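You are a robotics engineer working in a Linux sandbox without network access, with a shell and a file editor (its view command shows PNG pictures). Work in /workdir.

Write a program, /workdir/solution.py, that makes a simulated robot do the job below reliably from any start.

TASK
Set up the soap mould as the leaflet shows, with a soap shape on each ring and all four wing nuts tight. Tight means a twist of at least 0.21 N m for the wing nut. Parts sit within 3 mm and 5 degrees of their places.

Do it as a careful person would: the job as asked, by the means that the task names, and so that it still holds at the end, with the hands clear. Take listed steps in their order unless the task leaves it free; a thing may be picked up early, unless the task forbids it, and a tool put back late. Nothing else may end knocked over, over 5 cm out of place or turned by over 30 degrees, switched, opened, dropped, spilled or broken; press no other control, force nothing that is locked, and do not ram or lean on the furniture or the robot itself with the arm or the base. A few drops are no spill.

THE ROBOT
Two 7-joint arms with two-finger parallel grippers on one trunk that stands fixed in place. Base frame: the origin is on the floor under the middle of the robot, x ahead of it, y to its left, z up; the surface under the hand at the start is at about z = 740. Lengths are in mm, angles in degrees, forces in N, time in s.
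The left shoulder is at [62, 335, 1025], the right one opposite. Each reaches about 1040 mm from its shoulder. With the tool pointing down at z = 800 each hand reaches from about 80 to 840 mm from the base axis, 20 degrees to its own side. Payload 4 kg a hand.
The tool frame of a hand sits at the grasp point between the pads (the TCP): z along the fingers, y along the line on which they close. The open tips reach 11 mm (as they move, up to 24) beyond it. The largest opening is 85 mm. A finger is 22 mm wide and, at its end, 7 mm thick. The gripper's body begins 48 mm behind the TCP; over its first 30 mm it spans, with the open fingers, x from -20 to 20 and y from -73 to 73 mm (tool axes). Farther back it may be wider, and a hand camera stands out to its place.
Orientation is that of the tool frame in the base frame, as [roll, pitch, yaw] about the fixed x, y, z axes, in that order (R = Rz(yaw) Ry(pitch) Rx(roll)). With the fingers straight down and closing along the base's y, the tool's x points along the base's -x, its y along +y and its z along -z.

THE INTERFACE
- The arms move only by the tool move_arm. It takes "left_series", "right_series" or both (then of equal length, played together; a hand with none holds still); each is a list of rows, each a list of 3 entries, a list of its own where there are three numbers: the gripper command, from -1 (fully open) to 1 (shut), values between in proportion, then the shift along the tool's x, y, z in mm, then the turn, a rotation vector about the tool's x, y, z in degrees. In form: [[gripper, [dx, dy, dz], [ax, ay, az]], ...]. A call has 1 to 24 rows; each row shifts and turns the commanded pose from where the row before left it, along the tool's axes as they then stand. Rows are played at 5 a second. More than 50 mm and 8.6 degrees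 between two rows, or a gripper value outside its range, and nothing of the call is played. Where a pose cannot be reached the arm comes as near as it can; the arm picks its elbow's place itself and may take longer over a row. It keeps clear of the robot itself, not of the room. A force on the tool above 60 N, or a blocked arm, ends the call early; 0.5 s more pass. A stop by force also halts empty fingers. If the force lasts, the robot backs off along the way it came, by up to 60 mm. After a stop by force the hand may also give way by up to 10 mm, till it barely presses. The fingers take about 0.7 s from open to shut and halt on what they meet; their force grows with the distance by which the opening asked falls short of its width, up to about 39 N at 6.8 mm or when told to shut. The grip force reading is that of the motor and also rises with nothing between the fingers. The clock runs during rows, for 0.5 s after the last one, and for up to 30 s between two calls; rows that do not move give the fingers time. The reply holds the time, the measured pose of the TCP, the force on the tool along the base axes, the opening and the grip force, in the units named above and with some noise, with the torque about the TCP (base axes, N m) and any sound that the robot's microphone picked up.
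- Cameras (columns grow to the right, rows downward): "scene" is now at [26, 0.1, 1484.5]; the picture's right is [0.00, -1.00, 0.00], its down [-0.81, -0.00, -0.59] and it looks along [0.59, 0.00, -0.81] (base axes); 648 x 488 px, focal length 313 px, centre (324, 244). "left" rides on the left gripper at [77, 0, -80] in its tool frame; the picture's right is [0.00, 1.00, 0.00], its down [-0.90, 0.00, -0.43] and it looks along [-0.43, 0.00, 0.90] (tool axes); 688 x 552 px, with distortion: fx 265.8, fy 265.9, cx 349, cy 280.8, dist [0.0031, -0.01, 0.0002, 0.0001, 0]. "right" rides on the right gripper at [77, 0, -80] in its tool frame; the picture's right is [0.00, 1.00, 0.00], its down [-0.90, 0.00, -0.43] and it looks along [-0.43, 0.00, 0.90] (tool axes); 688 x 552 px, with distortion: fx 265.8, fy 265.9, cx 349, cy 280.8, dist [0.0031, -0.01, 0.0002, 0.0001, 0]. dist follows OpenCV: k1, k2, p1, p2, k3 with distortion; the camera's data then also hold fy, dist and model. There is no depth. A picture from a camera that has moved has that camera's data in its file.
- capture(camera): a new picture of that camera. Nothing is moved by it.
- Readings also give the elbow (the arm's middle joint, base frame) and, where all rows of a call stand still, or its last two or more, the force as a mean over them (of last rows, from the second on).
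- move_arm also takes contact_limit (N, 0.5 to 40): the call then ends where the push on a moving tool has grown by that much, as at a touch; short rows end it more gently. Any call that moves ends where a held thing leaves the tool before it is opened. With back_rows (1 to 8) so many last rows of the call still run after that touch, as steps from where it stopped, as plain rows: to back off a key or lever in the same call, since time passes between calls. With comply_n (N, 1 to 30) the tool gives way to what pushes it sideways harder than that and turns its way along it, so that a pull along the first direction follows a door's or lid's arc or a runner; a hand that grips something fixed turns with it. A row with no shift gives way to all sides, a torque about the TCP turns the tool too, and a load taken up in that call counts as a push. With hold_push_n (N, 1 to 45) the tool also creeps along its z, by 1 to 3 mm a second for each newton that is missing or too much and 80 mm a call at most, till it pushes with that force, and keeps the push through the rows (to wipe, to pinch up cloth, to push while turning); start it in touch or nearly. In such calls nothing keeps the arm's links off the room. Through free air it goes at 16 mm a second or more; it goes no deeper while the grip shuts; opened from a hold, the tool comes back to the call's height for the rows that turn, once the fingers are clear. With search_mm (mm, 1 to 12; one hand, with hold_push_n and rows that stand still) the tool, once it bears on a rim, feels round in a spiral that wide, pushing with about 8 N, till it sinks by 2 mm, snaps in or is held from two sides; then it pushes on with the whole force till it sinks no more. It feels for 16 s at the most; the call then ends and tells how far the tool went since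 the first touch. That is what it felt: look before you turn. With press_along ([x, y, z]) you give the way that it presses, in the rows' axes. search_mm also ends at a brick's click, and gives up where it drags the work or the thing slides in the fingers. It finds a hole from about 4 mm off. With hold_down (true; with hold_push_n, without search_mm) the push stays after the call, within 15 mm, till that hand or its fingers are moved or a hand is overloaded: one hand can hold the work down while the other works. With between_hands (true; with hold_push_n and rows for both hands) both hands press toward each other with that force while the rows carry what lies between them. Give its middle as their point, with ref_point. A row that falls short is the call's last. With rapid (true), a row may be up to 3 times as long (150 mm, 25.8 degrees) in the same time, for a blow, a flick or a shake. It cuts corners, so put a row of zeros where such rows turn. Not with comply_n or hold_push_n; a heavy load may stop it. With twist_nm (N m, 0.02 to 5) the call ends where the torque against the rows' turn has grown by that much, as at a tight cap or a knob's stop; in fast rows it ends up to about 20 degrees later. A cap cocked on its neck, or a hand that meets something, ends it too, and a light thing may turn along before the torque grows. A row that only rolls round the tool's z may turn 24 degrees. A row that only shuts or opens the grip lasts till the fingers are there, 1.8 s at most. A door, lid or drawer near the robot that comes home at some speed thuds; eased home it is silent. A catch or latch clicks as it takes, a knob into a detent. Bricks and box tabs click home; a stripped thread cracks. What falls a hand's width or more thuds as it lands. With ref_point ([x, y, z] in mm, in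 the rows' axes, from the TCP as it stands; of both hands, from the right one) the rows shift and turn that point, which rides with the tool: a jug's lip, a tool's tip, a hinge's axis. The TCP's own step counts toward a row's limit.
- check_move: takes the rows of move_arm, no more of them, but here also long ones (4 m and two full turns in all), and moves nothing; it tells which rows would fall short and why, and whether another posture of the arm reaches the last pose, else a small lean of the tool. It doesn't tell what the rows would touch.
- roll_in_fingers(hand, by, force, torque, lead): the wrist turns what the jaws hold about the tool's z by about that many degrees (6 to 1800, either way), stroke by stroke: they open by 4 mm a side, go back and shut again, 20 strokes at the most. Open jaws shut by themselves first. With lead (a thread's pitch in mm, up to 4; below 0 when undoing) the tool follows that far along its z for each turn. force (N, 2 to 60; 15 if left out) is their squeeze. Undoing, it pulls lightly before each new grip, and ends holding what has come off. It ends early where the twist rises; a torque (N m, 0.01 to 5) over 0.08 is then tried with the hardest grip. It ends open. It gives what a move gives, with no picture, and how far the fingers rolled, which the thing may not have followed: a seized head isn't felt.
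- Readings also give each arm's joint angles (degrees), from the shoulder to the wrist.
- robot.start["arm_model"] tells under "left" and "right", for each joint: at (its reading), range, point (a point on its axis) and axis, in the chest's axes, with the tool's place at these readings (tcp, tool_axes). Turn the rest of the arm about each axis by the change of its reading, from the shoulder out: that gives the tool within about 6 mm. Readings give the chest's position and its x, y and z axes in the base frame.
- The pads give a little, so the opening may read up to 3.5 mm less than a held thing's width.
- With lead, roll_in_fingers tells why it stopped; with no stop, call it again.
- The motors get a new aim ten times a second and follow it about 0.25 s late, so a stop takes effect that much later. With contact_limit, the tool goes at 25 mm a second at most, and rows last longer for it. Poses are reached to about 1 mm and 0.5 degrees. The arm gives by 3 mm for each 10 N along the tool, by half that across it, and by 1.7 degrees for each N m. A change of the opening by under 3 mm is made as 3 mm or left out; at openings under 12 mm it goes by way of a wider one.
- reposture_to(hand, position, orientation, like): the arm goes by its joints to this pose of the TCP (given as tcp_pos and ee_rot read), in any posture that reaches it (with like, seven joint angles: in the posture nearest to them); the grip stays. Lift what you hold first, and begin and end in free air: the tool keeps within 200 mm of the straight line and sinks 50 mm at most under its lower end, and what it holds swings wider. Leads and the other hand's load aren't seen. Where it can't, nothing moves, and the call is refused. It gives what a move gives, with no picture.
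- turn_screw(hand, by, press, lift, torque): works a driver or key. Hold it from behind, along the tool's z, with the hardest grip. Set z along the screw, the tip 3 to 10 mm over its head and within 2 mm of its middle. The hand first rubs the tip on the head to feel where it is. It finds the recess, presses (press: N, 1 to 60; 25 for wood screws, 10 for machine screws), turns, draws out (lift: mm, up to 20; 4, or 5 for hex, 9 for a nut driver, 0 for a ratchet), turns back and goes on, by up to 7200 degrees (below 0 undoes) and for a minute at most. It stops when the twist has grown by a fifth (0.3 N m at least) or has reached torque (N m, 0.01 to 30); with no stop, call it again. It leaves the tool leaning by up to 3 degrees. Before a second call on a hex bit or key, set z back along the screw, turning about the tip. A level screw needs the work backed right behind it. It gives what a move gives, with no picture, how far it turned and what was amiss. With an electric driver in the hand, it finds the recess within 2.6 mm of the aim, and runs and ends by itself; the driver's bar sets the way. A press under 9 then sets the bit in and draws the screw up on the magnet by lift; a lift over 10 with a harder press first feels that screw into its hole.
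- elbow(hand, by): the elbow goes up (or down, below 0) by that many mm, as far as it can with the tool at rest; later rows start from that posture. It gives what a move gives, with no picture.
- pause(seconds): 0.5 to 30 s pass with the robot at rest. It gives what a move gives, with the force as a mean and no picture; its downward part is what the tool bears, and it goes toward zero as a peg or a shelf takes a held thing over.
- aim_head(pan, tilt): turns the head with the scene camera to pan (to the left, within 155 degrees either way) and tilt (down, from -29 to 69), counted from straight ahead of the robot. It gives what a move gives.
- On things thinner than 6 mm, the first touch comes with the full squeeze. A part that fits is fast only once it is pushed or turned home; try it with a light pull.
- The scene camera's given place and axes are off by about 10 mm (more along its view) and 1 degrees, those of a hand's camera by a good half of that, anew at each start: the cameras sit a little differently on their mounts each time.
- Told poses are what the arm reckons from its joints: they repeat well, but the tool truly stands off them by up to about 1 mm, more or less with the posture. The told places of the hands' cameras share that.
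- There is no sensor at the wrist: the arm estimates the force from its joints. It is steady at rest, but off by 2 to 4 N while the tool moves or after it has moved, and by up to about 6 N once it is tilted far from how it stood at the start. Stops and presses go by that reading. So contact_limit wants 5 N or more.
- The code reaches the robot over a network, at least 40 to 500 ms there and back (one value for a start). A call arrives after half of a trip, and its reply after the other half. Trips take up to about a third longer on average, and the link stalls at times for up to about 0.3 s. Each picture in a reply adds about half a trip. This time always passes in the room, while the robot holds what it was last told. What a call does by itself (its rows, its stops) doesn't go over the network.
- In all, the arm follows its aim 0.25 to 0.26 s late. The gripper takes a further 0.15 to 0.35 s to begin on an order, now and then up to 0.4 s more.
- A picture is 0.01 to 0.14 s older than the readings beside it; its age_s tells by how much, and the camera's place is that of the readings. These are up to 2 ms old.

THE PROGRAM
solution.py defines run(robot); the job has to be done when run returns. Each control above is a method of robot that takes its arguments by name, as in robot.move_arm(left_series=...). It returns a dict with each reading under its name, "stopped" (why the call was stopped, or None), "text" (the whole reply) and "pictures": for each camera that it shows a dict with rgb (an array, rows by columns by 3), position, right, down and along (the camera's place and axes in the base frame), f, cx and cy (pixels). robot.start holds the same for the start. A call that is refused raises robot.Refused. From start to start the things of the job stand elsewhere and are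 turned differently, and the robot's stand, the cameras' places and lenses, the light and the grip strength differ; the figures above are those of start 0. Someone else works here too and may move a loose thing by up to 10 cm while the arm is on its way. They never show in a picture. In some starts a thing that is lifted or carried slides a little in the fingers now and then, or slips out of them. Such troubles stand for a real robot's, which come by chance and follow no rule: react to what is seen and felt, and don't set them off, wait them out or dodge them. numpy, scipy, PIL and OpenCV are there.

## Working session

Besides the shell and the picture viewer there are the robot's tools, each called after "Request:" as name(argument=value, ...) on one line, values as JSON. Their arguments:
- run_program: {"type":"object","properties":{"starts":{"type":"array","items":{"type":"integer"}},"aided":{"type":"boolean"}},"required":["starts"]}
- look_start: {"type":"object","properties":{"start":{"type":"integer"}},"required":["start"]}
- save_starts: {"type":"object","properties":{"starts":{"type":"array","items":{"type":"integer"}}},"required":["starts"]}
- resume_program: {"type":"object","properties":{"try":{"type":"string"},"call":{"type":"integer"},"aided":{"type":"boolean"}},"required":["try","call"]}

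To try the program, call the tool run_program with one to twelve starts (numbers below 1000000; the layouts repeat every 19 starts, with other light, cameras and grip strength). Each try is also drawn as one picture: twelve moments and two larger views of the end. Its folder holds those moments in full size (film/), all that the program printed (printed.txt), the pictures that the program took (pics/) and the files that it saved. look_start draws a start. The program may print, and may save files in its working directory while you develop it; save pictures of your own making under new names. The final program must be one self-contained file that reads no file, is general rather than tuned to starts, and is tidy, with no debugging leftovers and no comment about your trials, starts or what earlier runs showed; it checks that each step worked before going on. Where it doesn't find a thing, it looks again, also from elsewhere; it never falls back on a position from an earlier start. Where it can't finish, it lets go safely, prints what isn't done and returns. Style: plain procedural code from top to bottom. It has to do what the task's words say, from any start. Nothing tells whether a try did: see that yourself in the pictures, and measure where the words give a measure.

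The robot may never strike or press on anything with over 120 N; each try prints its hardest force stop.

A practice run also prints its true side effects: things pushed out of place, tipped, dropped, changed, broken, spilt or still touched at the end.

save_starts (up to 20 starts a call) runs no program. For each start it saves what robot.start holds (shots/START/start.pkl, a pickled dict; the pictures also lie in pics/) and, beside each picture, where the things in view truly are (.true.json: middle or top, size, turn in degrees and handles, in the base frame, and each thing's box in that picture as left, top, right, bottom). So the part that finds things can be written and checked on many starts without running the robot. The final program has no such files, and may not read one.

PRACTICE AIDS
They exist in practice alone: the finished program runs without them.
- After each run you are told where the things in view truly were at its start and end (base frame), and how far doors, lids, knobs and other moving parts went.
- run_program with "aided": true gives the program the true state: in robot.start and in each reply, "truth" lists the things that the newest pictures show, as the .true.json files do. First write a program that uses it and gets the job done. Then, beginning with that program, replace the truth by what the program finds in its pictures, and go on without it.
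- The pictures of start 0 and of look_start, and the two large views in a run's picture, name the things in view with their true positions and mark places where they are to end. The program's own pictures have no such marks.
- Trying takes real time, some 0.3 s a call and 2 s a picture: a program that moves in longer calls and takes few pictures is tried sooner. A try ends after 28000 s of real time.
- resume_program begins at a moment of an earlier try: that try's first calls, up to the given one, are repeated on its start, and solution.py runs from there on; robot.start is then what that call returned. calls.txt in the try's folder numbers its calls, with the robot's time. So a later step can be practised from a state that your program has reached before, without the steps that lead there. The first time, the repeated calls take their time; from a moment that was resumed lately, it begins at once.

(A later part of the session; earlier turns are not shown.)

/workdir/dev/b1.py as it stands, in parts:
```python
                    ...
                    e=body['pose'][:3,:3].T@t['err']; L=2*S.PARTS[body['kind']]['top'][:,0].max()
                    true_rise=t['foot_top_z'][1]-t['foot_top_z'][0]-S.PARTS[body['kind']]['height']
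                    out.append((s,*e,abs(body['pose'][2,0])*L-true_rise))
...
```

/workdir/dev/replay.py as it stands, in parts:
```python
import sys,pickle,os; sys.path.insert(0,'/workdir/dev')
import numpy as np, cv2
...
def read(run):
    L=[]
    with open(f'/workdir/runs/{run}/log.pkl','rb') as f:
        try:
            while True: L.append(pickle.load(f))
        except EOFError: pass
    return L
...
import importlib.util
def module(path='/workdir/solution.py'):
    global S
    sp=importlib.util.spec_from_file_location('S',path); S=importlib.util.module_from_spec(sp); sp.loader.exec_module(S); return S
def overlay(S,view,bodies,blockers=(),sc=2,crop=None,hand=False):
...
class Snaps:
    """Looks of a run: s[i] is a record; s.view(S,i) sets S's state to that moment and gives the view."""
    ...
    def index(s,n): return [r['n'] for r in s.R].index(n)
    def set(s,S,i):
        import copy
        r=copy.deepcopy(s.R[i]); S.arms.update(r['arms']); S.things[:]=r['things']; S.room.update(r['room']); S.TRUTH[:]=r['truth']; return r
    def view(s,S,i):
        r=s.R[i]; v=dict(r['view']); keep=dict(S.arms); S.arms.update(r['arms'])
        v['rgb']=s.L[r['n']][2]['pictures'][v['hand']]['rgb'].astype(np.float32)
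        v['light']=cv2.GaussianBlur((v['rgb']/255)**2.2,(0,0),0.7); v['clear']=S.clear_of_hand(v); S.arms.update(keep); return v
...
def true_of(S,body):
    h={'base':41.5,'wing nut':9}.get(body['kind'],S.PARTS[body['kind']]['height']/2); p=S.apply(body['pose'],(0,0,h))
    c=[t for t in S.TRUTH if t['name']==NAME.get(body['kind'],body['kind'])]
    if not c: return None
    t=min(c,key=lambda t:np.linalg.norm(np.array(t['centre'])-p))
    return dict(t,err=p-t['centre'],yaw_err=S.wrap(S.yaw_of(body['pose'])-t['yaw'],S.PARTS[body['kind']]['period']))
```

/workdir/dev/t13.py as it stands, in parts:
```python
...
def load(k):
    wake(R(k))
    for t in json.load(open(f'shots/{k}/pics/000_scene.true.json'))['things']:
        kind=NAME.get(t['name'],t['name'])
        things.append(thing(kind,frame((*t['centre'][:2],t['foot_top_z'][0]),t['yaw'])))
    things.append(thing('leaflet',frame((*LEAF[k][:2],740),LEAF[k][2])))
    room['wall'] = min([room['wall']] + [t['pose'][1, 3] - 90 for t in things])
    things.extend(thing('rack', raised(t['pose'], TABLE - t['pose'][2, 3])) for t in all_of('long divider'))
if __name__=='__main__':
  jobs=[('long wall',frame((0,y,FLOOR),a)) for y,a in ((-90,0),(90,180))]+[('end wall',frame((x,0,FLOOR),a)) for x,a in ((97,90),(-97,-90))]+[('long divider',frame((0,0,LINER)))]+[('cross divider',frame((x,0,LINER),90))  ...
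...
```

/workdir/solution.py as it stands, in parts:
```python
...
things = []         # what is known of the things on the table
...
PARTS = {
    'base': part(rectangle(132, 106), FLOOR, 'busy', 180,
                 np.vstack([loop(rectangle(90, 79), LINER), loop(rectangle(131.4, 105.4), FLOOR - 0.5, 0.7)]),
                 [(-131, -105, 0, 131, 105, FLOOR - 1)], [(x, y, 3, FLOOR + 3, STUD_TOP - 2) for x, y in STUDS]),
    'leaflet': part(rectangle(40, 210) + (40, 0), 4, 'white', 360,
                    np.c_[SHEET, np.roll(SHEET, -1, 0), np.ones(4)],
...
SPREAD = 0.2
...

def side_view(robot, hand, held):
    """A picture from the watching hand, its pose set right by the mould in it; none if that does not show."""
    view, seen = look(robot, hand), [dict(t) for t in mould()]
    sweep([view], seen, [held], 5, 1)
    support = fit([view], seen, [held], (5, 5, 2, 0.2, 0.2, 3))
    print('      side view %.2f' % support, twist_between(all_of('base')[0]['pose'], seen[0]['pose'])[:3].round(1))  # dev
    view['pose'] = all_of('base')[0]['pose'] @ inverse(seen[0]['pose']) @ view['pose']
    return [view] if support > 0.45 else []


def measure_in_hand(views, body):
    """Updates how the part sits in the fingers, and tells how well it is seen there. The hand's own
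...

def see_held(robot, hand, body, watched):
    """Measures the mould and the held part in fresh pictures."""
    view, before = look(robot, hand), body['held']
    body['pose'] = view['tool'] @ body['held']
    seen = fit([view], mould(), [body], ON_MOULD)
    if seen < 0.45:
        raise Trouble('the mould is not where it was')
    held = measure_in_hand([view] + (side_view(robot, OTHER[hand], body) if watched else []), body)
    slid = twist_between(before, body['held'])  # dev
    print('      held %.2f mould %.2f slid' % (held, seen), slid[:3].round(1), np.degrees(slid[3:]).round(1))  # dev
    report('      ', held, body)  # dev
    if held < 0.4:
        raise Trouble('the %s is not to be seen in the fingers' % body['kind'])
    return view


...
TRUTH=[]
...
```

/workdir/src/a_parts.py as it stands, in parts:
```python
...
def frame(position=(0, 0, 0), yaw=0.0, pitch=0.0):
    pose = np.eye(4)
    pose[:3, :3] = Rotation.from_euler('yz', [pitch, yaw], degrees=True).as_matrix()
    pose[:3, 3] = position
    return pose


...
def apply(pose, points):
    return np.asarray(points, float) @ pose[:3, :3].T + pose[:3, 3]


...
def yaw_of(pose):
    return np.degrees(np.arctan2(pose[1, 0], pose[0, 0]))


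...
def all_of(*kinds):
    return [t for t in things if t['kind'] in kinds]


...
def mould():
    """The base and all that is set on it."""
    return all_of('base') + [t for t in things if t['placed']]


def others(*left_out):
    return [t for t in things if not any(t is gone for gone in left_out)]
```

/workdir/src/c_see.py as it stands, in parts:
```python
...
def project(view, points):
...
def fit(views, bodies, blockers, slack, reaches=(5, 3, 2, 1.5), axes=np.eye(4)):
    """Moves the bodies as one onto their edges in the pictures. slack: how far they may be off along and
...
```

View /tmp/o228.png

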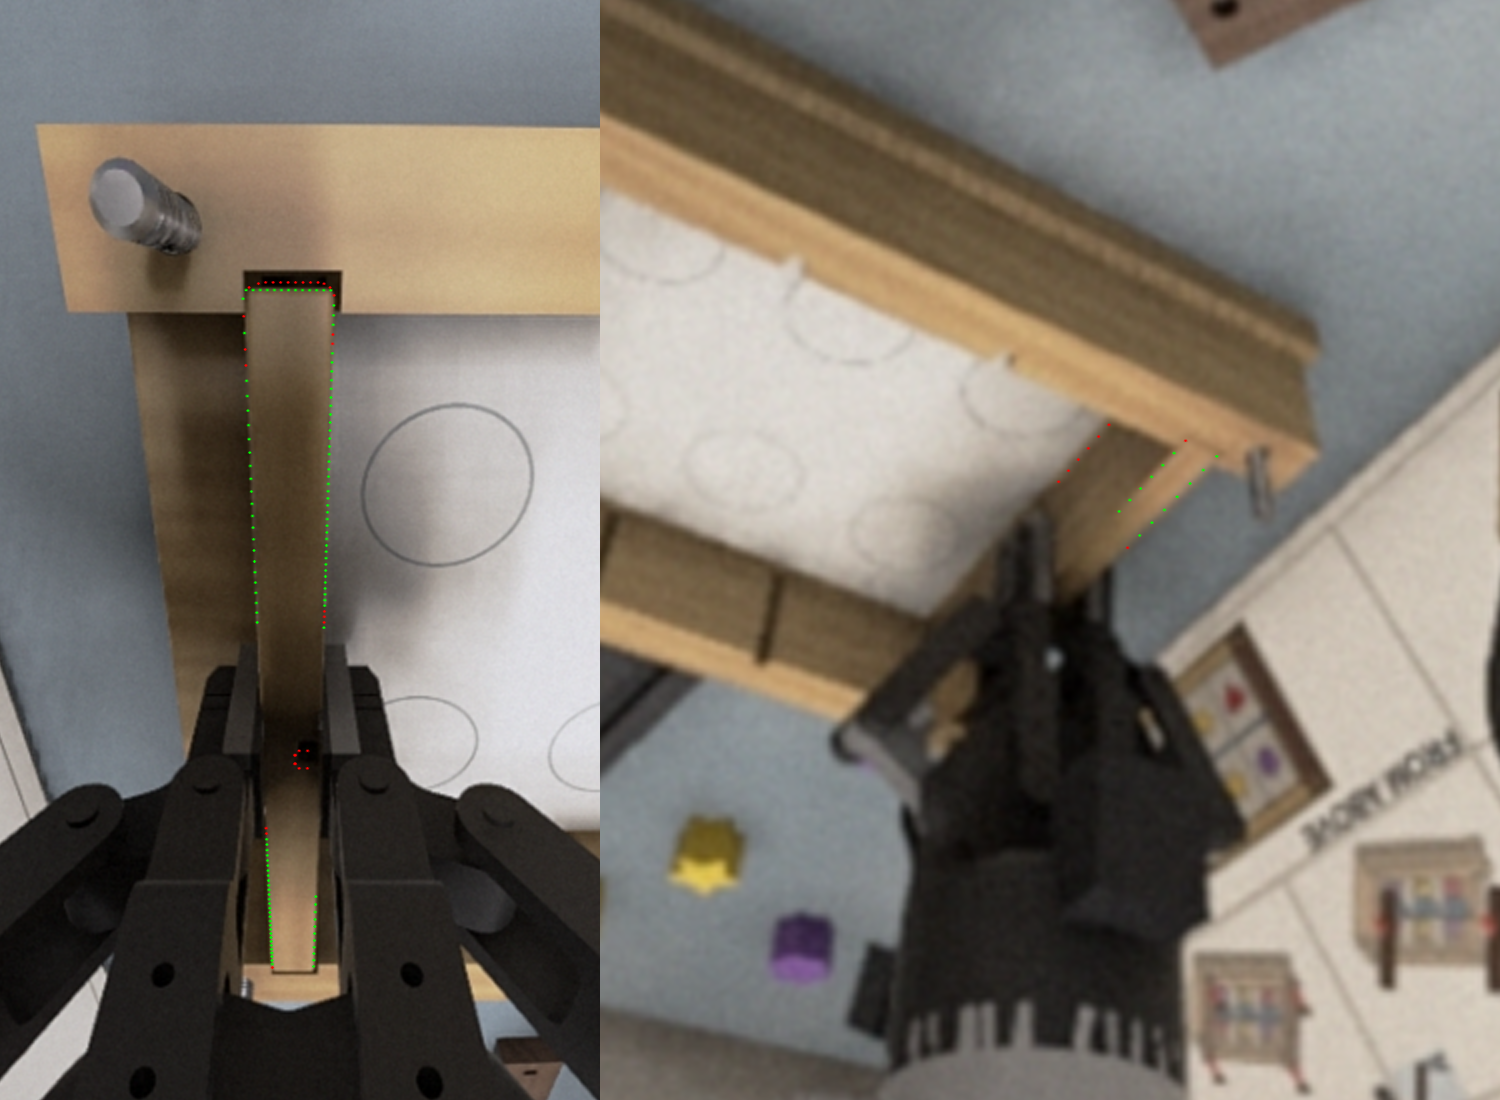

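```bash
cd /workdir; cat > dev/b2.py <<'E'
# in-hand bench: cache cases once, then compare variants.  b2.py variant...
import sys,io,contextlib,copy,pickle,os; sys.path.insert(0,'/workdir/dev')
from replay import *
def cases(run):
    fn='/tmp/cases_%s.pkl'%run
    if os.path.exists(fn): return pickle.load(open(fn,'rb'))
    S=module(); P=Snaps(run); out=[]
    for i,r in enumerate(P.R[:-1]):
        if r['caller']=='see_held' and P.R[i+1]['caller']=='side_view':
            r=P.set(S,i+1); body=r['body']; own=P.view(S,i); side=P.view(S,i+1)
            S.look=lambda *a: side
            with contextlib.redirect_stdout(io.StringIO()): sv=S.side_view(None,side['hand'],body)
            if not sv: continue
            for v in (own,side): v['rgb']=v['rgb'].astype(np.uint8); del v['light']
            out.append(dict(n=r['n'],own=own,side=side,body=body,things=list(S.things),truth=list(S.TRUTH)))
    pickle.dump(out,open(fn,'wb')); return out
def bench(mods,runs,verbose=True):
    rows=[]
    for run in runs:
        for c in cases(run):
            for v in (c['own'],c['side']): v['light']=cv2.GaussianBlur((v['rgb'].astype(np.float32)/255)**2.2,(0,0),0.7)
            body=c['body']; held=body['held']; out=[]
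            for S in mods.values():
                S.things[:]=c['things']; S.TRUTH[:]=c['truth']; body['held']=held
                with contextlib.redirect_stdout(io.StringIO()): s=S.measure_in_hand([dict(c['own']),dict(c['side'])],body)
                t=true_of(S,body); e=body['pose'][:3,:3].T@t['err']; L=2*S.PARTS[body['kind']]['top'][:,0].max()
                rise=t['foot_top_z'][1]-t['foot_top_z'][0]-S.PARTS[body['kind']]['height']
                out.append((s,*e,abs(body['pose'][2,0])*L-rise))
            rows.append((run,body['kind'],c['n'],np.array(out)))
            for v in (c['own'],c['side']): del v['light']
    for k in dict.fromkeys(r[1] for r in rows):
        A=np.array([r[3] for r in rows if r[1]==k]); print(k,len(A))
        for j,nm in enumerate(mods): print('   %-8s sup %.2f/%.2f rms %s  p90 %s max %s'%(nm,A[:,j,0].min(),np.median(A[:,j,0]),np.sqrt((A[:,j,1:]**2).mean(0)).round(1),np.percentile(np.abs(A[:,j,1:]),90,0).round(1),np.abs(A[:,j,1:]).max(0).round(1)))
    if verbose:
        for run,k,n,o in rows:
            if np.abs(o[-1,1:4]).max()>2.2 or abs(o[-1,4])>4: print('   ',run,k,n,o[-1].round(1).tolist())
    return rows
RUNS=['024_start%d'%k for k in (0,1,5,10,14,18)]
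def variant(*subs):
    src=open('/workdir/solution.py').read()
    for a,b in subs:
        assert a in src,a
        src=src.replace(a,b)
    open('/tmp/var%d.py'%os.getpid(),'w').write(src); return module('/tmp/var%d.py'%os.getpid())
if __name__=='__main__':
    for r in sys.argv[1:]: print(r,len(cases(r)))
E
export OMP_NUM_THREADS=1; time (python3 dev/b2.py 024_start0 024_start1 024_start5 & python3 dev/b2.py 024_start10 024_start14 024_start18; wait)
cat > /tmp/v1.py <<'E'
import sys; sys.path.insert(0,'/workdir/dev')
from b2 import *
W=[("strength=strength, weights=weights,","strength=strength, weights=weights, share=np.full(len(weights), view.get('share',1.0)),"),
   ("trust = 4 * weights","trust = 4 * np.concatenate([t['share'] for t in traces]) * weights")]
def own(w): return W+[("    tool, results = views[0]['tool'], []\n","    tool, results = views[0]['tool'], []\n    views[0]['share']=%f\n"%w)]
def thick(s): return [("sense=np.sign(rise.sum(2)),","sense=np.sign(rise.sum(2)), wider=gain @ bodies[0]['pose'][:3,1] * np.sign(arm @ bodies[0]['pose'][:3,1]),"),
  ("block_diag(*senses).T]","block_diag(*senses).T, block_diag(*[t['wider'] for t in traces]).T]"),
  ("np.eye(len(traces)) / SPREAD ** 2)","np.eye(len(traces)) / SPREAD ** 2, np.eye(len(traces)) / %f ** 2)"%s),
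  ("np.zeros(len(traces))]","np.zeros(2*len(traces))]")]
if sys.argv[1]=='a': mods={'cur':variant(),'own.3':variant(*own(.3)),'own.1':variant(*own(.1))}
else: mods={'th.15':variant(*thick(.15)),'th.4':variant(*thick(.4)),'th+.3':variant(*thick(.3),*own(.3))}
bench(mods,RUNS)
E
time (python3 /tmp/v1.py a > /tmp/a.txt & python3 /tmp/v1.py b > /tmp/b.txt; wait); cat /tmp/a.txt /tmp/b.txt
```

```text
024_start10 27
024_start14 8
024_start18 28
024_start0 31
024_start1 21
024_start5 55
long wall 35
   cur      sup 0.77/0.86 rms [0.5 0.5 0.6 1. ]  p90 [0.7 0.8 1.1 1.7] max [1.4 1.2 1.5 2.6]
   own.3    sup 0.74/0.86 rms [0.5 0.5 0.8 0.8]  p90 [0.7 0.8 1.6 1.5] max [1.3 1.2 2.1 2.4]
   own.1    sup 0.72/0.82 rms [0.6 0.5 1.  0.8]  p90 [1.  0.8 1.7 1.1] max [1.7 1.3 2.3 2.6]
end wall 49
   cur      sup 0.64/0.80 rms [1.5 0.5 0.9 2.4]  p90 [1.2 0.8 1.7 4. ] max [8.7 1.  2.  6.6]
   own.3    sup 0.64/0.80 rms [0.8 0.5 0.9 2.3]  p90 [1.3 0.8 1.5 4.5] max [2.2 1.  2.  6.3]
   own.1    sup 0.68/0.80 rms [0.8 0.5 0.7 1.8]  p90 [1.2 0.8 1.2 2.8] max [3.2 1.  1.6 5.2]
long divider 19
   cur      sup 0.58/0.70 rms [4.5 0.3 1.5 7.2]  p90 [2.3 0.5 2.3 6.3] max [18.9  0.7  4.1 28.3]
   own.3    sup 0.53/0.66 rms [1.  0.3 1.4 7.1]  p90 [1.4 0.5 1.9 4.6] max [ 2.7  0.6  4.4 29.4]
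   own.1    sup 0.51/0.63 rms [0.8 0.4 1.4 7. ]  p90 [1.1 0.5 1.6 2.6] max [ 2.   0.9  4.5 30.1]
cross divider 49
   cur      sup 0.65/0.75 rms [1.6 0.5 1.5 3.5]  p90 [2.5 0.8 2.4 6.4] max [3.7 1.4 3.2 7. ]
   own.3    sup 0.65/0.75 rms [0.9 0.5 0.9 1.4]  p90 [1.5 0.7 1.6 2.6] max [2.4 1.  1.7 4.4]
   own.1    sup 0.60/0.72 rms [1.1 0.5 0.6 0.8]  p90 [1.8 0.8 0.9 1.4] max [2.4 1.1 1.7 2.2]
clamp bar 18
   cur      sup 0.80/0.87 rms [0.6 0.4 0.7 1.2]  p90 [0.9 0.6 1.2 1.9] max [1.4 0.7 1.5 2.7]
   own.3    sup 0.75/0.87 rms [0.5 0.4 0.6 0.9]  p90 [0.9 0.6 1.1 1.5] max [1.  0.7 1.3 2.1]
   own.1    sup 0.74/0.86 rms [0.5 0.4 0.7 0.8]  p90 [0.9 0.6 1.2 1.2] max [0.9 0.7 1.2 2. ]
    024_start0 long wall 112 [0.8, -0.0, -0.5, 2.3, -0.5]
    024_start0 long divider 239 [0.6, 0.2, -0.5, -4.5, -30.1]
    024_start0 cross divider 339 [0.9, 2.4, 0.4, -0.3, 0.3]
    024_start5 end wall 230 [0.8, -0.0, 0.8, 1.4, 4.6]
    024_start5 end wall 253 [0.7, -1.4, 0.1, 0.3, 5.2]
    024_start5 end wall 298 [0.7, -0.0, 0.6, 0.0, -4.9]
    024_start5 end wall 316 [0.7, -3.2, 0.7, 1.2, 4.9]
long wall 35
   th.15    sup 0.77/0.87 rms [0.5 0.5 0.8 0.8]  p90 [0.7 0.8 1.4 1.2] max [1.3 1.2 2.  2. ]
   th.4     sup 0.78/0.87 rms [0.5 0.5 0.7 0.7]  p90 [0.7 0.8 1.3 1.1] max [1.3 1.2 1.7 2. ]
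   th+.3    sup 0.77/0.87 rms [0.5 0.5 1.  0.9]  p90 [0.7 0.8 1.7 1.5] max [1.1 1.1 2.1 2.5]
end wall 49
   th.15    sup 0.64/0.81 rms [0.8 0.5 0.7 1.5]  p90 [1.2 0.8 1.3 2.5] max [3.  0.9 1.7 5.8]
   th.4     sup 0.64/0.82 rms [0.8 0.5 0.9 1.6]  p90 [1.2 0.8 1.4 2.7] max [2.4 0.9 3.  5.8]
   th+.3    sup 0.64/0.81 rms [0.8 0.5 0.6 1.5]  p90 [1.1 0.8 0.9 3. ] max [3.  0.9 1.4 4.3]
long divider 19
   th.15    sup 0.59/0.73 rms [4.6 0.3 1.2 6.7]  p90 [1.3 0.5 1.5 3.3] max [19.9  0.7  4.  28.1]
   th.4     sup 0.60/0.73 rms [4.6 0.3 1.2 6.7]  p90 [1.3 0.5 1.5 4.3] max [19.9  0.6  3.9 27.8]
   th+.3    sup 0.51/0.70 rms [1.  0.3 1.1 6. ]  p90 [1.4 0.5 1.5 3.2] max [ 2.6  0.6  3.  24.9]
cross divider 49
   th.15    sup 0.70/0.79 rms [0.7 0.5 0.7 1.4]  p90 [1.1 0.7 1.2 2.2] max [1.8 1.  1.6 4. ]
   th.4     sup 0.74/0.79 rms [0.7 0.4 0.9 1.3]  p90 [1.2 0.7 1.4 2.3] max [1.6 0.9 2.9 3.7]
   th+.3    sup 0.69/0.80 rms [0.9 0.4 0.8 1.2]  p90 [1.4 0.7 1.3 1.7] max [2.3 0.9 2.3 3.8]
clamp bar 18
   th.15    sup 0.83/0.88 rms [0.5 0.4 0.6 0.6]  p90 [0.8 0.6 0.9 0.9] max [0.9 0.7 1.1 1.2]
   th.4     sup 0.83/0.89 rms [0.5 0.4 0.6 0.7]  p90 [0.8 0.6 0.9 1. ] max [0.9 0.7 1.1 1.2]
   th+.3    sup 0.83/0.87 rms [0.5 0.4 0.7 0.6]  p90 [0.8 0.6 1.1 1. ] max [0.9 0.7 1.4 1.2]
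    024_start0 long divider 239 [0.6, -0.2, -0.5, -3.0, -24.9]
    024_start0 long divider 244 [0.7, -1.3, -0.1, -1.4, -5.9]
    024_start0 cross divider 330 [0.7, -0.6, 0.5, -2.3, -1.0]
    024_start0 cross divider 339 [0.8, 2.3, 0.4, -0.1, 0.1]
    024_start5 end wall 298 [0.7, 0.1, 0.5, -0.3, -4.3]
    024_start5 end wall 316 [0.8, -3.0, 0.6, 0.4, 3.0]
    024_start5 end wall 346 [0.6, 0.7, 0.3, -0.2, 4.3]
    024_start18 long divider 245 [0.6, -2.6, 0.1, 0.5, -0.8]
real	0m7.029s
user	0m10.012s
sys	0m2.017s

real	1m13.794s
user	2m25.276s
sys	0m0.819s
```

```bash
cd /workdir; export OMP_NUM_THREADS=1; grep -n -B8 -A16 "#.* 23[6-9] " runs/024_start0/debug.txt | cut -c1-150 | grep -v "#" | head -30
cat >> /tmp/v1.py <<'E'
E
python3 - <<'E'
s=open('/tmp/v1.py').read()
i=s.index("if sys.argv[1]=='a'")
open('/tmp/vv.py','w').write(s[:i])
E
cat > /tmp/v2.py <<'E'
exec(open('/tmp/vv.py').read())
NS=[("SPREAD = 0.2","SPREAD = 0.001")]
PEN=[("support - 0.03 * len(results)","support - 0.06 * (shift > 0)")]
if sys.argv[1]=='a': mods={'th.2':variant(*thick(.2),*PEN),'th.2ns':variant(*thick(.2),*NS,*PEN)}
else: mods={'th.2o.5':variant(*thick(.2),*own(.5),*PEN),'o.5ns':variant(*thick(.2),*own(.5),*NS,*PEN)}
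bench(mods,RUNS)
E
time (python3 /tmp/v2.py a > /tmp/a.txt & python3 /tmp/v2.py b > /tmp/b.txt; wait); cat /tmp/a.txt /tmp/b.txt
```

```text
322-      wiggle 2.2 [ 0.   1.3 -0.7] False [-2.5  0.2 11. ]
324-      lowered to 21.3 [-0.9  1.6  2.3]
326-      wiggle 3 [ 0.5  0.3 -0.2] False [-0.5 -0.1 10.2]
328-      lowered to 21.3 [-3.8 -0.9  2.5]
332-      side view 0.92 [-1.2  1.4 -0.6]
333-      trials [np.float64(0.54), np.float64(0.58), np.float64(0.56)]
334-      held 0.58 mould 0.83 slid [-5.2 -0.2  6.7] [ 0.  -3.5  0.1]
335-             long divider 0.58 err [ 0.6 -1.3 -4.3] -0.2 tilt 3.0/12
336-      off [  0.3   5.4 -12.6] [ 3.1 -0.   0.1]
340-      side view 0.92 [-1.1  1.5 -0.3]
341-      trials [np.float64(0.57), np.float64(0.58), np.float64(0.54)]
342-      held 0.58 mould 0.80 slid [-3.2 -0.  -2.8] [ 0.  -7.5  0. ]
343-             long divider 0.58 err [ 0.1 -1.7 -1.3] -0.2 tilt 7.4/9
344-      off [-0.2  3.4 -3. ] [ 7.5 -0.   0.1]
long wall 35
   th.2     sup 0.78/0.87 rms [0.5 0.5 0.8 0.7]  p90 [0.7 0.8 1.4 1.2] max [1.3 1.2 2.  2. ]
   th.2ns   sup 0.77/0.87 rms [0.5 0.5 0.8 0.8]  p90 [0.7 0.8 1.5 1.3] max [1.3 1.2 1.9 1.5]
end wall 49
   th.2     sup 0.64/0.82 rms [0.8 0.5 0.8 1.6]  p90 [1.2 0.8 1.5 2.7] max [3.  0.9 2.3 5.8]
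   th.2ns   sup 0.63/0.80 rms [0.9 0.5 1.  1.8]  p90 [1.3 0.7 1.7 2.9] max [3.1 0.9 2.5 5.9]
long divider 19
   th.2     sup 0.57/0.70 rms [1.  0.3 1.  6. ]  p90 [1.3 0.5 1.2 3. ] max [ 2.4  0.6  3.  25.1]
   th.2ns   sup 0.52/0.68 rms [4.2 0.3 1.5 6.3]  p90 [1.2 0.5 1.6 6. ] max [17.8  0.6  4.9 25.6]
cross divider 49
   th.2     sup 0.69/0.79 rms [0.7 0.4 0.7 1.3]  p90 [1.2 0.8 1.1 2. ] max [1.7 0.9 1.5 3.9]
   th.2ns   sup 0.61/0.78 rms [0.8 0.4 1.  1.9]  p90 [1.4 0.7 1.6 3.1] max [2.2 1.  2.3 4.9]
clamp bar 18
   th.2     sup 0.83/0.88 rms [0.5 0.4 0.6 0.6]  p90 [0.8 0.6 0.9 0.9] max [0.9 0.7 1.1 1.1]
   th.2ns   sup 0.79/0.87 rms [0.6 0.4 0.6 1.3]  p90 [0.9 0.6 1.  2.2] max [1.2 0.7 1.2 2.6]
    024_start0 long divider 239 [0.6, 0.9, -0.5, -3.1, -25.6]
    024_start0 long divider 244 [0.7, -1.2, -0.1, -1.2, -5.7]
    024_start0 cross divider 339 [0.7, 1.5, 0.3, -2.3, 3.0]
    024_start5 end wall 166 [0.8, 0.5, -0.0, 1.5, -5.9]
    024_start5 end wall 217 [0.8, -0.0, 0.7, 2.4, 1.8]
    024_start5 end wall 235 [0.7, -1.0, 0.1, 2.4, 2.7]
    024_start5 end wall 298 [0.7, 0.5, 0.4, -2.4, 1.6]
    024_start5 end wall 308 [0.7, 0.4, 0.2, -2.5, 2.3]
    024_start5 end wall 316 [0.8, -3.1, 0.6, 0.9, 4.2]
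    024_start5 end wall 346 [0.6, 0.6, 0.3, -0.6, 4.9]
    024_start5 cross divider 480 [0.8, 1.3, -0.7, 0.7, -4.3]
    024_start5 cross divider 569 [0.8, 1.5, -0.4, 0.8, -4.1]
    024_start5 cross divider 594 [0.8, 2.2, -0.2, 1.6, -4.9]
    024_start18 long divider 245 [0.6, -17.8, 0.1, 0.5, -0.5]
    024_start18 long divider 250 [0.6, 0.7, 0.3, 4.9, 7.2]
long wall 35
   th.2o.5  sup 0.77/0.86 rms [0.5 0.5 0.9 0.8]  p90 [0.7 0.8 1.6 1.3] max [1.2 1.1 2.1 2.3]
   o.5ns    sup 0.77/0.87 rms [0.5 0.5 0.9 0.8]  p90 [0.7 0.8 1.7 1.3] max [1.2 1.1 2.1 2.4]
end wall 49
   th.2o.5  sup 0.63/0.81 rms [0.8 0.5 0.6 1.6]  p90 [1.2 0.8 1.  3. ] max [3.  0.9 1.5 4.7]
   o.5ns    sup 0.65/0.80 rms [0.8 0.5 0.8 1.6]  p90 [1.3 0.8 1.3 2.7] max [3.1 0.9 2.1 5.9]
long divider 19
   th.2o.5  sup 0.53/0.70 rms [1.  0.3 1.1 6.1]  p90 [1.5 0.5 1.5 3.2] max [ 2.5  0.6  3.2 25.5]
   o.5ns    sup 0.51/0.68 rms [4.4 0.3 1.1 6.1]  p90 [1.5 0.5 1.4 3.1] max [18.9  0.6  3.2 25.6]
cross divider 49
   th.2o.5  sup 0.66/0.79 rms [0.8 0.4 0.8 1.3]  p90 [1.2 0.7 1.3 2.2] max [2.3 0.9 2.  4.1]
   o.5ns    sup 0.61/0.77 rms [0.8 0.4 1.  1.8]  p90 [1.4 0.7 1.7 2.9] max [2.3 0.9 2.4 5.1]
clamp bar 18
   th.2o.5  sup 0.83/0.88 rms [0.5 0.4 0.6 0.6]  p90 [0.8 0.6 1.  1. ] max [0.9 0.7 1.3 1.2]
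   o.5ns    sup 0.78/0.88 rms [0.5 0.4 0.7 1. ]  p90 [0.9 0.6 1.1 1.8] max [0.9 0.7 1.4 2.2]
    024_start0 long divider 239 [0.6, -0.4, -0.5, -3.2, -25.6]
    024_start0 long divider 244 [0.6, -1.0, -0.1, -0.7, -4.6]
    024_start0 cross divider 339 [0.7, 1.5, 0.3, -2.4, 2.9]
    024_start5 end wall 166 [0.8, 0.5, -0.0, 1.5, -5.9]
    024_start5 end wall 316 [0.8, -3.1, 0.6, 0.8, 3.8]
    024_start5 cross divider 480 [0.8, 1.3, -0.7, 0.8, -4.3]
    024_start5 cross divider 569 [0.8, 1.5, -0.4, 0.8, -4.1]
    024_start5 cross divider 594 [0.8, 2.3, -0.1, 1.7, -5.1]
    024_start18 long divider 245 [0.6, -18.9, 0.1, 0.5, -0.8]
real	0m46.012s
user	1m30.171s
sys	0m0.751s
```

```bash
cd /workdir; for s in 1 18; do echo == $s; grep -v "^  #" runs/024_start$s/debug.txt | awk '/^(heart|star|flower) /{p=1} /^clamp bar/{p=0} p' | grep -v "trials\|width\|hover\|near\|stock" | cut -c1-110 | head -75; done
```

```text
== 1
heart right 148 
      held 0.79 mould 0.72 slid [-1.2  0.5  1.3] [-0.  -0.5  0.4]
             heart 0.79 err [-0.   1.6 -0.5] -0.3 tilt 0.6/0
      off [ -0.2  -2.  -37.6] [-0.6 -0.2  0.6]
      held 0.84 mould 0.70 slid [-0. -0.  0.] [0.  0.  0.1]
             heart 0.84 err [-0.8  1.2 -0.8] -0.9 tilt 0.6/1
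      off [-0.6  0.9  0.1] [0.4 0.4 0.2]
      line up 1 [-0.34 -0.05  0.6 ] 0.24
      lowered to 43.4 [-1.   0.4 -0.3]
      lowered to -1.9 [ 0.7 -0.7  0.8]
      placed heart 0.62 err [ 0.3 -0.4  1. ] -1.3 tilt 0.0/0
      home? heart [ 1.6 -2.1 -0. ] [-0.  -0.  -0.7] 0.0
Trying again: the heart has not stayed in its place.
heart left 128 
      held 0.74 mould 0.74 slid [-0.   0.6  0. ] [ 0.   0.  -0.3]
             heart 0.74 err [-0.4 -0.4  0.9] -0.1 tilt 0.1/0
      off [  0.8  -0.3 -38.3] [ 0.1  0.  -0.4]
      held 0.65 mould 0.70 slid [-0.9  0.1  1. ] [ 0.  -0.4  0.2]
             heart 0.65 err [-0.8  0.1 -0.3] -0.9 tilt 0.3/0
      off [ 0.1 -0.6  1.8] [-0.2  0.1  0.4]
      line up 5 [-0.1  -0.43  0.  ] 0.44
      lowered to 42.9 [ 1.9 -2.2 -0.8]
      lowered to -1.9 [ 1.6 -1.8 -0.2]
      placed heart 0.64 err [-0.  -0.9  1.5] -0.2 tilt 0.0/0
      home? heart [ 1.5 -1.3  0. ] [-0.  -0.1  0.3] 0.0
heart right 150 
Trying again: the heart is not where it was.
      found 0.83 heart 0.93 err [-0.5  0.4 -0. ] 0.2 tilt 0.0/0
      found 0.90 flower 0.54 err [ 0.4  0.1 -0. ] -0.4 tilt 0.0/0
heart right 154 
      held 0.67 mould 0.77 slid [-0.9  0.5  1. ] [-0.  -0.5  0.3]
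             heart 0.67 err [ 0.5 -0.  -0.1] -0.8 tilt 0.1/0
      off [ -0.2   0.8 -40.1] [ 0.  -0.   0.3]
      held 0.66 mould 0.70 slid [-0.1 -0.1  0. ] [-0.   0.   0.1]
             heart 0.66 err [ 0.  -0.2 -0.1] -0.5 tilt 0.2/0
      off [0.1 1.  0.8] [ 0.1 -0.1 -0.2]
      line up 1 [ 0.13 -0.3  -0.26] -0.29
      lowered to 42.4 [ 0.1 -1.2  0.6]
      lowered to -1.4 [-0.5  0.9  2.1]
      placed heart 0.47 err [1.6 2.1 0.6] -93.5 tilt 0.0/0
      home? heart [1.6 3.2 0. ] [ -0.2  -0.  -92.8] 0.0
Trying again: the heart has not stayed in its place.
heart right 128 
Trying again: the heart is not where it was.
heart right 130 
Trying again: the heart is not where it was.
Trying again: no heart is within reach.
heart left 128 
      held 0.51 mould 0.79 slid [-1.   1.2 -0. ] [0.  0.  0.6]
             heart 0.51 err [ 1.1 -0.   0.1] 5.3 tilt 0.4/0
      off [ -0.    0.5 -39.2] [-0.2 -0.1  0.2]
      held 0.59 mould 0.74 slid [-1.1 -0.4  1.1] [0.  0.9 1.3]
             heart 0.59 err [ 0.7 -1.7 -1.7] 4.0 tilt 0.8/0
      off [0.3 0.9 1.5] [-0.6 -0.2  1.4]
      line up 5 [-0.69 -0.05 -0.31] 0.42
      lowered to 43.1 [ 2.4 -2.2 -1. ]
      lowered to -2.1 [ 2.3 -2.5 -0.5]
      placed heart 0.61 err [-1.   0.   0.8] -0.4 tilt 0.0/0
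      home? heart [-0.9  0.6 -0. ] [-0.1 -0.1 -4.9] 0.0
Trying again: the heart has not stayed in its place.
heart right 131 
      held 0.70 mould 0.79 slid [-1.4  0.4  2. ] [0.  0.4 0.1]
             heart 0.70 err [ 0.7  0.  -0.3] -1.2 tilt 0.4/0
      off [  0.5   2.  -36.9] [-0.3 -0.  -0.4]
      held 0.74 mould 0.72 slid [-0. -0.  0.] [-0.  0.  0.]
             heart 0.74 err [ 0.9 -0.3 -1.2] -0.7 tilt 0.4/0
      off [-0.4  0.1 -0.2] [-0.2 -0.   0.1]
      line up 0 [-0.38  0.05 -0.23] 0.08
      lowered to 43.2 [0.2 0.6 0.8]
      lowered to -1.3 [ 0.2 -0.5  1.5]
      placed heart 0.52 err [ 0.1 -0.3  0.7] 95.6 tilt 0.0/0
      home? heart [ 1.   0.8 -0. ] [-0.  -0.2 96.2] 0.1
Trying again: the heart has not stayed in its place.
heart right 127 
Trying again: the heart is not where it was.
== 18
heart right 154 
      held 0.74 mould 0.81 slid [-0.5  0.4  0.9] [0.  0.9 0.1]
             heart 0.74 err [ 0.5 -0.8 -0.7] -0.5 tilt 0.8/0
      off [ -2.4   0.7 -36.3] [-0.8 -0.2  0.5]
      held 0.78 mould 0.79 slid [ 0.   0.1 -0. ] [ 0. -0.  0.]
             heart 0.78 err [ 0.4 -0.3 -1. ] -0.6 tilt 0.3/1
      off [ 0.   0.5 -0.8] [ 0.2 -0.1 -0.3]
      line up 5 [0.17 0.37 0.1 ] -0.28
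      lowered to 42.7 [ 1.2 -0.5  0.8]
      lowered to -1.7 [ 0.8 -1.   2.6]
      placed heart 0.60 err [-0.2  0.8  1.1] -0.6 tilt 0.0/0
      home? heart [-0.4  0.7 -0. ] [0.  0.  0.4] 0.0
heart right 126 RELAY
      line up 3 [ 0.06  0.12 -0.17] -0.08
heart left 150 
      held 0.83 mould 0.76 slid [-0.1  0.7  0. ] [0.  0.  0.1]
             heart 0.83 err [-0.4 -0.6  0.1] 0.1 tilt 0.1/0
      off [  0.4  -1.5 -39. ] [-0.1  0.1 -0.3]
      held 0.80 mould 0.85 slid [-0.9 -0.   0.8] [ 0.  -0.4  0.1]
             heart 0.80 err [-0.8  0.5 -1.2] -0.5 tilt 0.6/0
      off [-0.1 -0.5  1. ] [-0.6  0.1  0.4]
      line up 1 [ 0.   -0.36  0.03] 0.39
      lowered to 43.3 [-0.7 -0.8  0.2]
      lowered to -1.5 [-0.8 -0.9  1.6]
      placed heart 0.63 err [ 1.1 -0.7  1.1] -0.9 tilt 0.0/0
      home? heart [ 1.  -0.8 -0. ] [ 0.  -0.  -0.9] 0.0
star right 142 
      held 0.69 mould 0.66 slid [-0.7 -0.  -0. ] [ 0.  -0.   0.7]
             star 0.69 err [1.1 1.4 0.2] -0.7 tilt 0.3/1
      off [ -0.5   0.6 -39.2] [-0.2  0.2  0.8]
      held 0.75 mould 0.61 slid [-1.2  0.2  1. ] [ 0.  -0.5 -0.7]
             star 0.75 err [ 0.5  2.6 -1.8] -0.6 tilt 0.6/1
      off [ 0.1 -1.8  1.7] [-0.6  0.1 -0.3]
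      line up 5 [ 0.25 -0.49  0.9 ] -0.29
      lowered to 42.6 [0.  0.2 0.5]
      lowered to -2.2 [1.5 0.5 3.1]
      placed star 0.43 err [1.3 1.1 0.9] 1.4 tilt 0.0/0
Trying again: the star has not stayed in its place.
star right 118 
Trying again: the star is not where it was.
star right 120 
      held 0.56 mould 0.65 slid [-0.6  0.2  2.1] [0.  0.1 1.1]
             star 0.56 err [ 0.3  2.4 -1.3] -0.3 tilt 0.1/0
      off [  0.4  -0.5 -36.7] [-0.2 -0.2  1.4]
      held 0.77 mould 0.60 slid [-0.1 -0.1  0. ] [0.  0.  0.4]
             star 0.77 err [ 0.3  1.7 -1.3] -0.2 tilt 0.5/1
      off [ 0.1 -0.5  0.1] [ 0.3 -0.3  0.3]
      line up 3 [ 0.15 -0.27 -0.3 ] 0.27
      lowered to 43.2 [ 1.3 -1.2  1. ]
      lowered to -1.9 [0.5 0.1 1.9]
      placed star 0.53 err [1.1 1.5 0.8] 0.6 tilt 0.0/0
      home? star [ 0.3 -0.3 -0. ] [0.2 0.1 0.6] 0.1
star right 146 
      held 0.70 mould 0.76 slid [-1.8  0.2  3. ] [-0.   1.3 -0.6]
             star 0.70 err [ 1.  -0.8 -2.7] 0.6 tilt 1.3/0
      off [ -0.9   2.6 -37.4] [-1.4  0.3 -0.5]
      held 0.79 mould 0.73 slid [ 0.5 -0.1 -0.8] [-0.  -0.5  0.4]
             star 0.79 err [ 0.7  0.  -2.2] 0.5 tilt 0.7/2
      off [ 0.6 -0.5 -1. ] [ 0.6 -0.2  0.5]
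      line up 5 [-0.41  0.33 -0.02] 0.53
      lowered to 42.1 [ 1.  -0.1  0.6]
      lowered to -2.3 [1.2 0.  2.3]
      placed star 0.51 err [0.5 2.5 1. ] -0.6 tilt 0.0/0
      home? star [ 0.3  3.  -0. ] [ 0.  -0.  -1.6] 0.0
Trying again: the star has not stayed in its place.
star right 121 
Trying again: the star is not where it was.
star right 120 
      held 0.61 mould 0.77 slid [-0.8  0.4 -0. ] [ 0.   0.  -0.3]
             star 0.61 err [ 0.7  1.5 -0. ] 1.3 tilt 0.2/0
      off [ -0.4   0.9 -38.3] [ 0.2  0.1 -0.1]
      held 0.77 mould 0.75 slid [-1.1 -0.2  2. ] [-0.   0.7  0.9]
             star 0.77 err [ 1.1 -0.  -1.7] 0.4 tilt 0.7/1
      off [0.4 1.5 1.4] [-0.5 -0.4  0.7]
      line up 4 [0.3  0.   0.46] 0.73
```

```bash
cd /workdir; export OMP_NUM_THREADS=1; cat > /tmp/o2.py <<'E'
import sys,io,contextlib; sys.path.insert(0,'/workdir/dev')
from replay import *
S=module(); ims=[]
for run in ('024_start1','024_start18'):
    P=Snaps(run)
    for i,r in enumerate(P.R):
        if r['caller']=='put' and r['body']['kind'] in S.SOAPS and len(ims)<(5 if run[-2:]=='t1' else 12):
            r=P.set(S,i); body=r['body']; v=P.view(S,i)
            body['pose']=S.frame((*body['pose'][:2,3],S.all_of('base')[0]['pose'][2,3]+S.LINER),S.yaw_of(body['pose']))
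            t=true_of(S,body); body['pose']=S.frame((*t['centre'][:2],body['pose'][2,3]),t['yaw'])
            sm=S.fit([v],S.mould(),[body],S.ON_MOULD)
            s=S.fit([v],[body],S.mould(),(2,2,0,0,0,2)); t=true_of(S,body)
            print(run,r['n'],body['kind'],round(sm,2),round(s,2),t['err'].round(1),round(t['yaw_err'],1),t['centre'],t['foot_top_z'],S.all_of('base')[0]['pose'][2,3].round(1))
            c=S.project(v,S.apply(body['pose'],(0,0,12))).astype(int)
            ims.append(overlay(S,v,[body],S.others(body),5,(c[0]-40,c[1]-40,c[0]+40,c[1]+40)))
while len(ims)%4: ims.append(0*ims[0])
cv2.imwrite('/tmp/o.png',np.vstack([np.hstack(ims[k:k+4]) for k in range(0,len(ims),4)]))
E
python3 /tmp/o2.py
```

```text
024_start1 353 heart 0.75 0.71 [-0.  -0.6  1.3] -0.7 [498.0, 108.0, 770.0] [758.0, 782.0] 740.7
024_start1 398 heart 0.73 0.7 [-0.4 -0.9  1.4] -0.1 [498.0, 109.0, 770.0] [758.0, 782.0] 741.1
024_start1 446 heart 0.8 0.88 [ 0.5 -0.2  0.9] -0.7 [582.0, -11.0, 770.0] [758.0, 782.0] 740.5
024_start1 538 heart 0.8 0.75 [-0.5  0.1  1. ] -0.2 [582.0, -12.0, 770.0] [758.0, 782.0] 740.8
024_start1 574 heart 0.8 0.86 [0.  0.4 0.8] -0.2 [583.0, -11.0, 770.0] [758.0, 782.0] 740.6
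024_start18 376 heart 0.74 0.81 [0.3 0.8 1.1] 0.2 [636.0, -92.0, 770.0] [758.0, 782.0] 740.8
024_start18 421 heart 0.84 0.88 [ 0.2 -0.5  0.9] -0.6 [554.0, 31.0, 770.0] [758.0, 782.0] 740.8
024_start18 454 star 0.7 0.77 [1.4 0.7 1. ] 0.9 [553.0, -33.0, 770.0] [758.0, 782.0] 740.6
024_start18 511 star 0.71 0.79 [1.2 1.1 0.9] 0.0 [553.0, -32.0, 770.0] [758.0, 782.0] 740.5
024_start18 540 star 0.79 0.85 [-0.1  2.6  0.8] 0.1 [636.0, -29.0, 770.0] [758.0, 782.0] 740.7
024_start18 594 star 0.83 0.79 [0.2 2.4 0.7] 0.4 [636.0, -30.0, 770.0] [758.0, 782.0] 740.5
024_start18 620 flower 0.72 0.78 [0.2 0.8 1.2] 0.4 [553.0, -92.0, 770.0] [758.0, 782.0] 740.7
```

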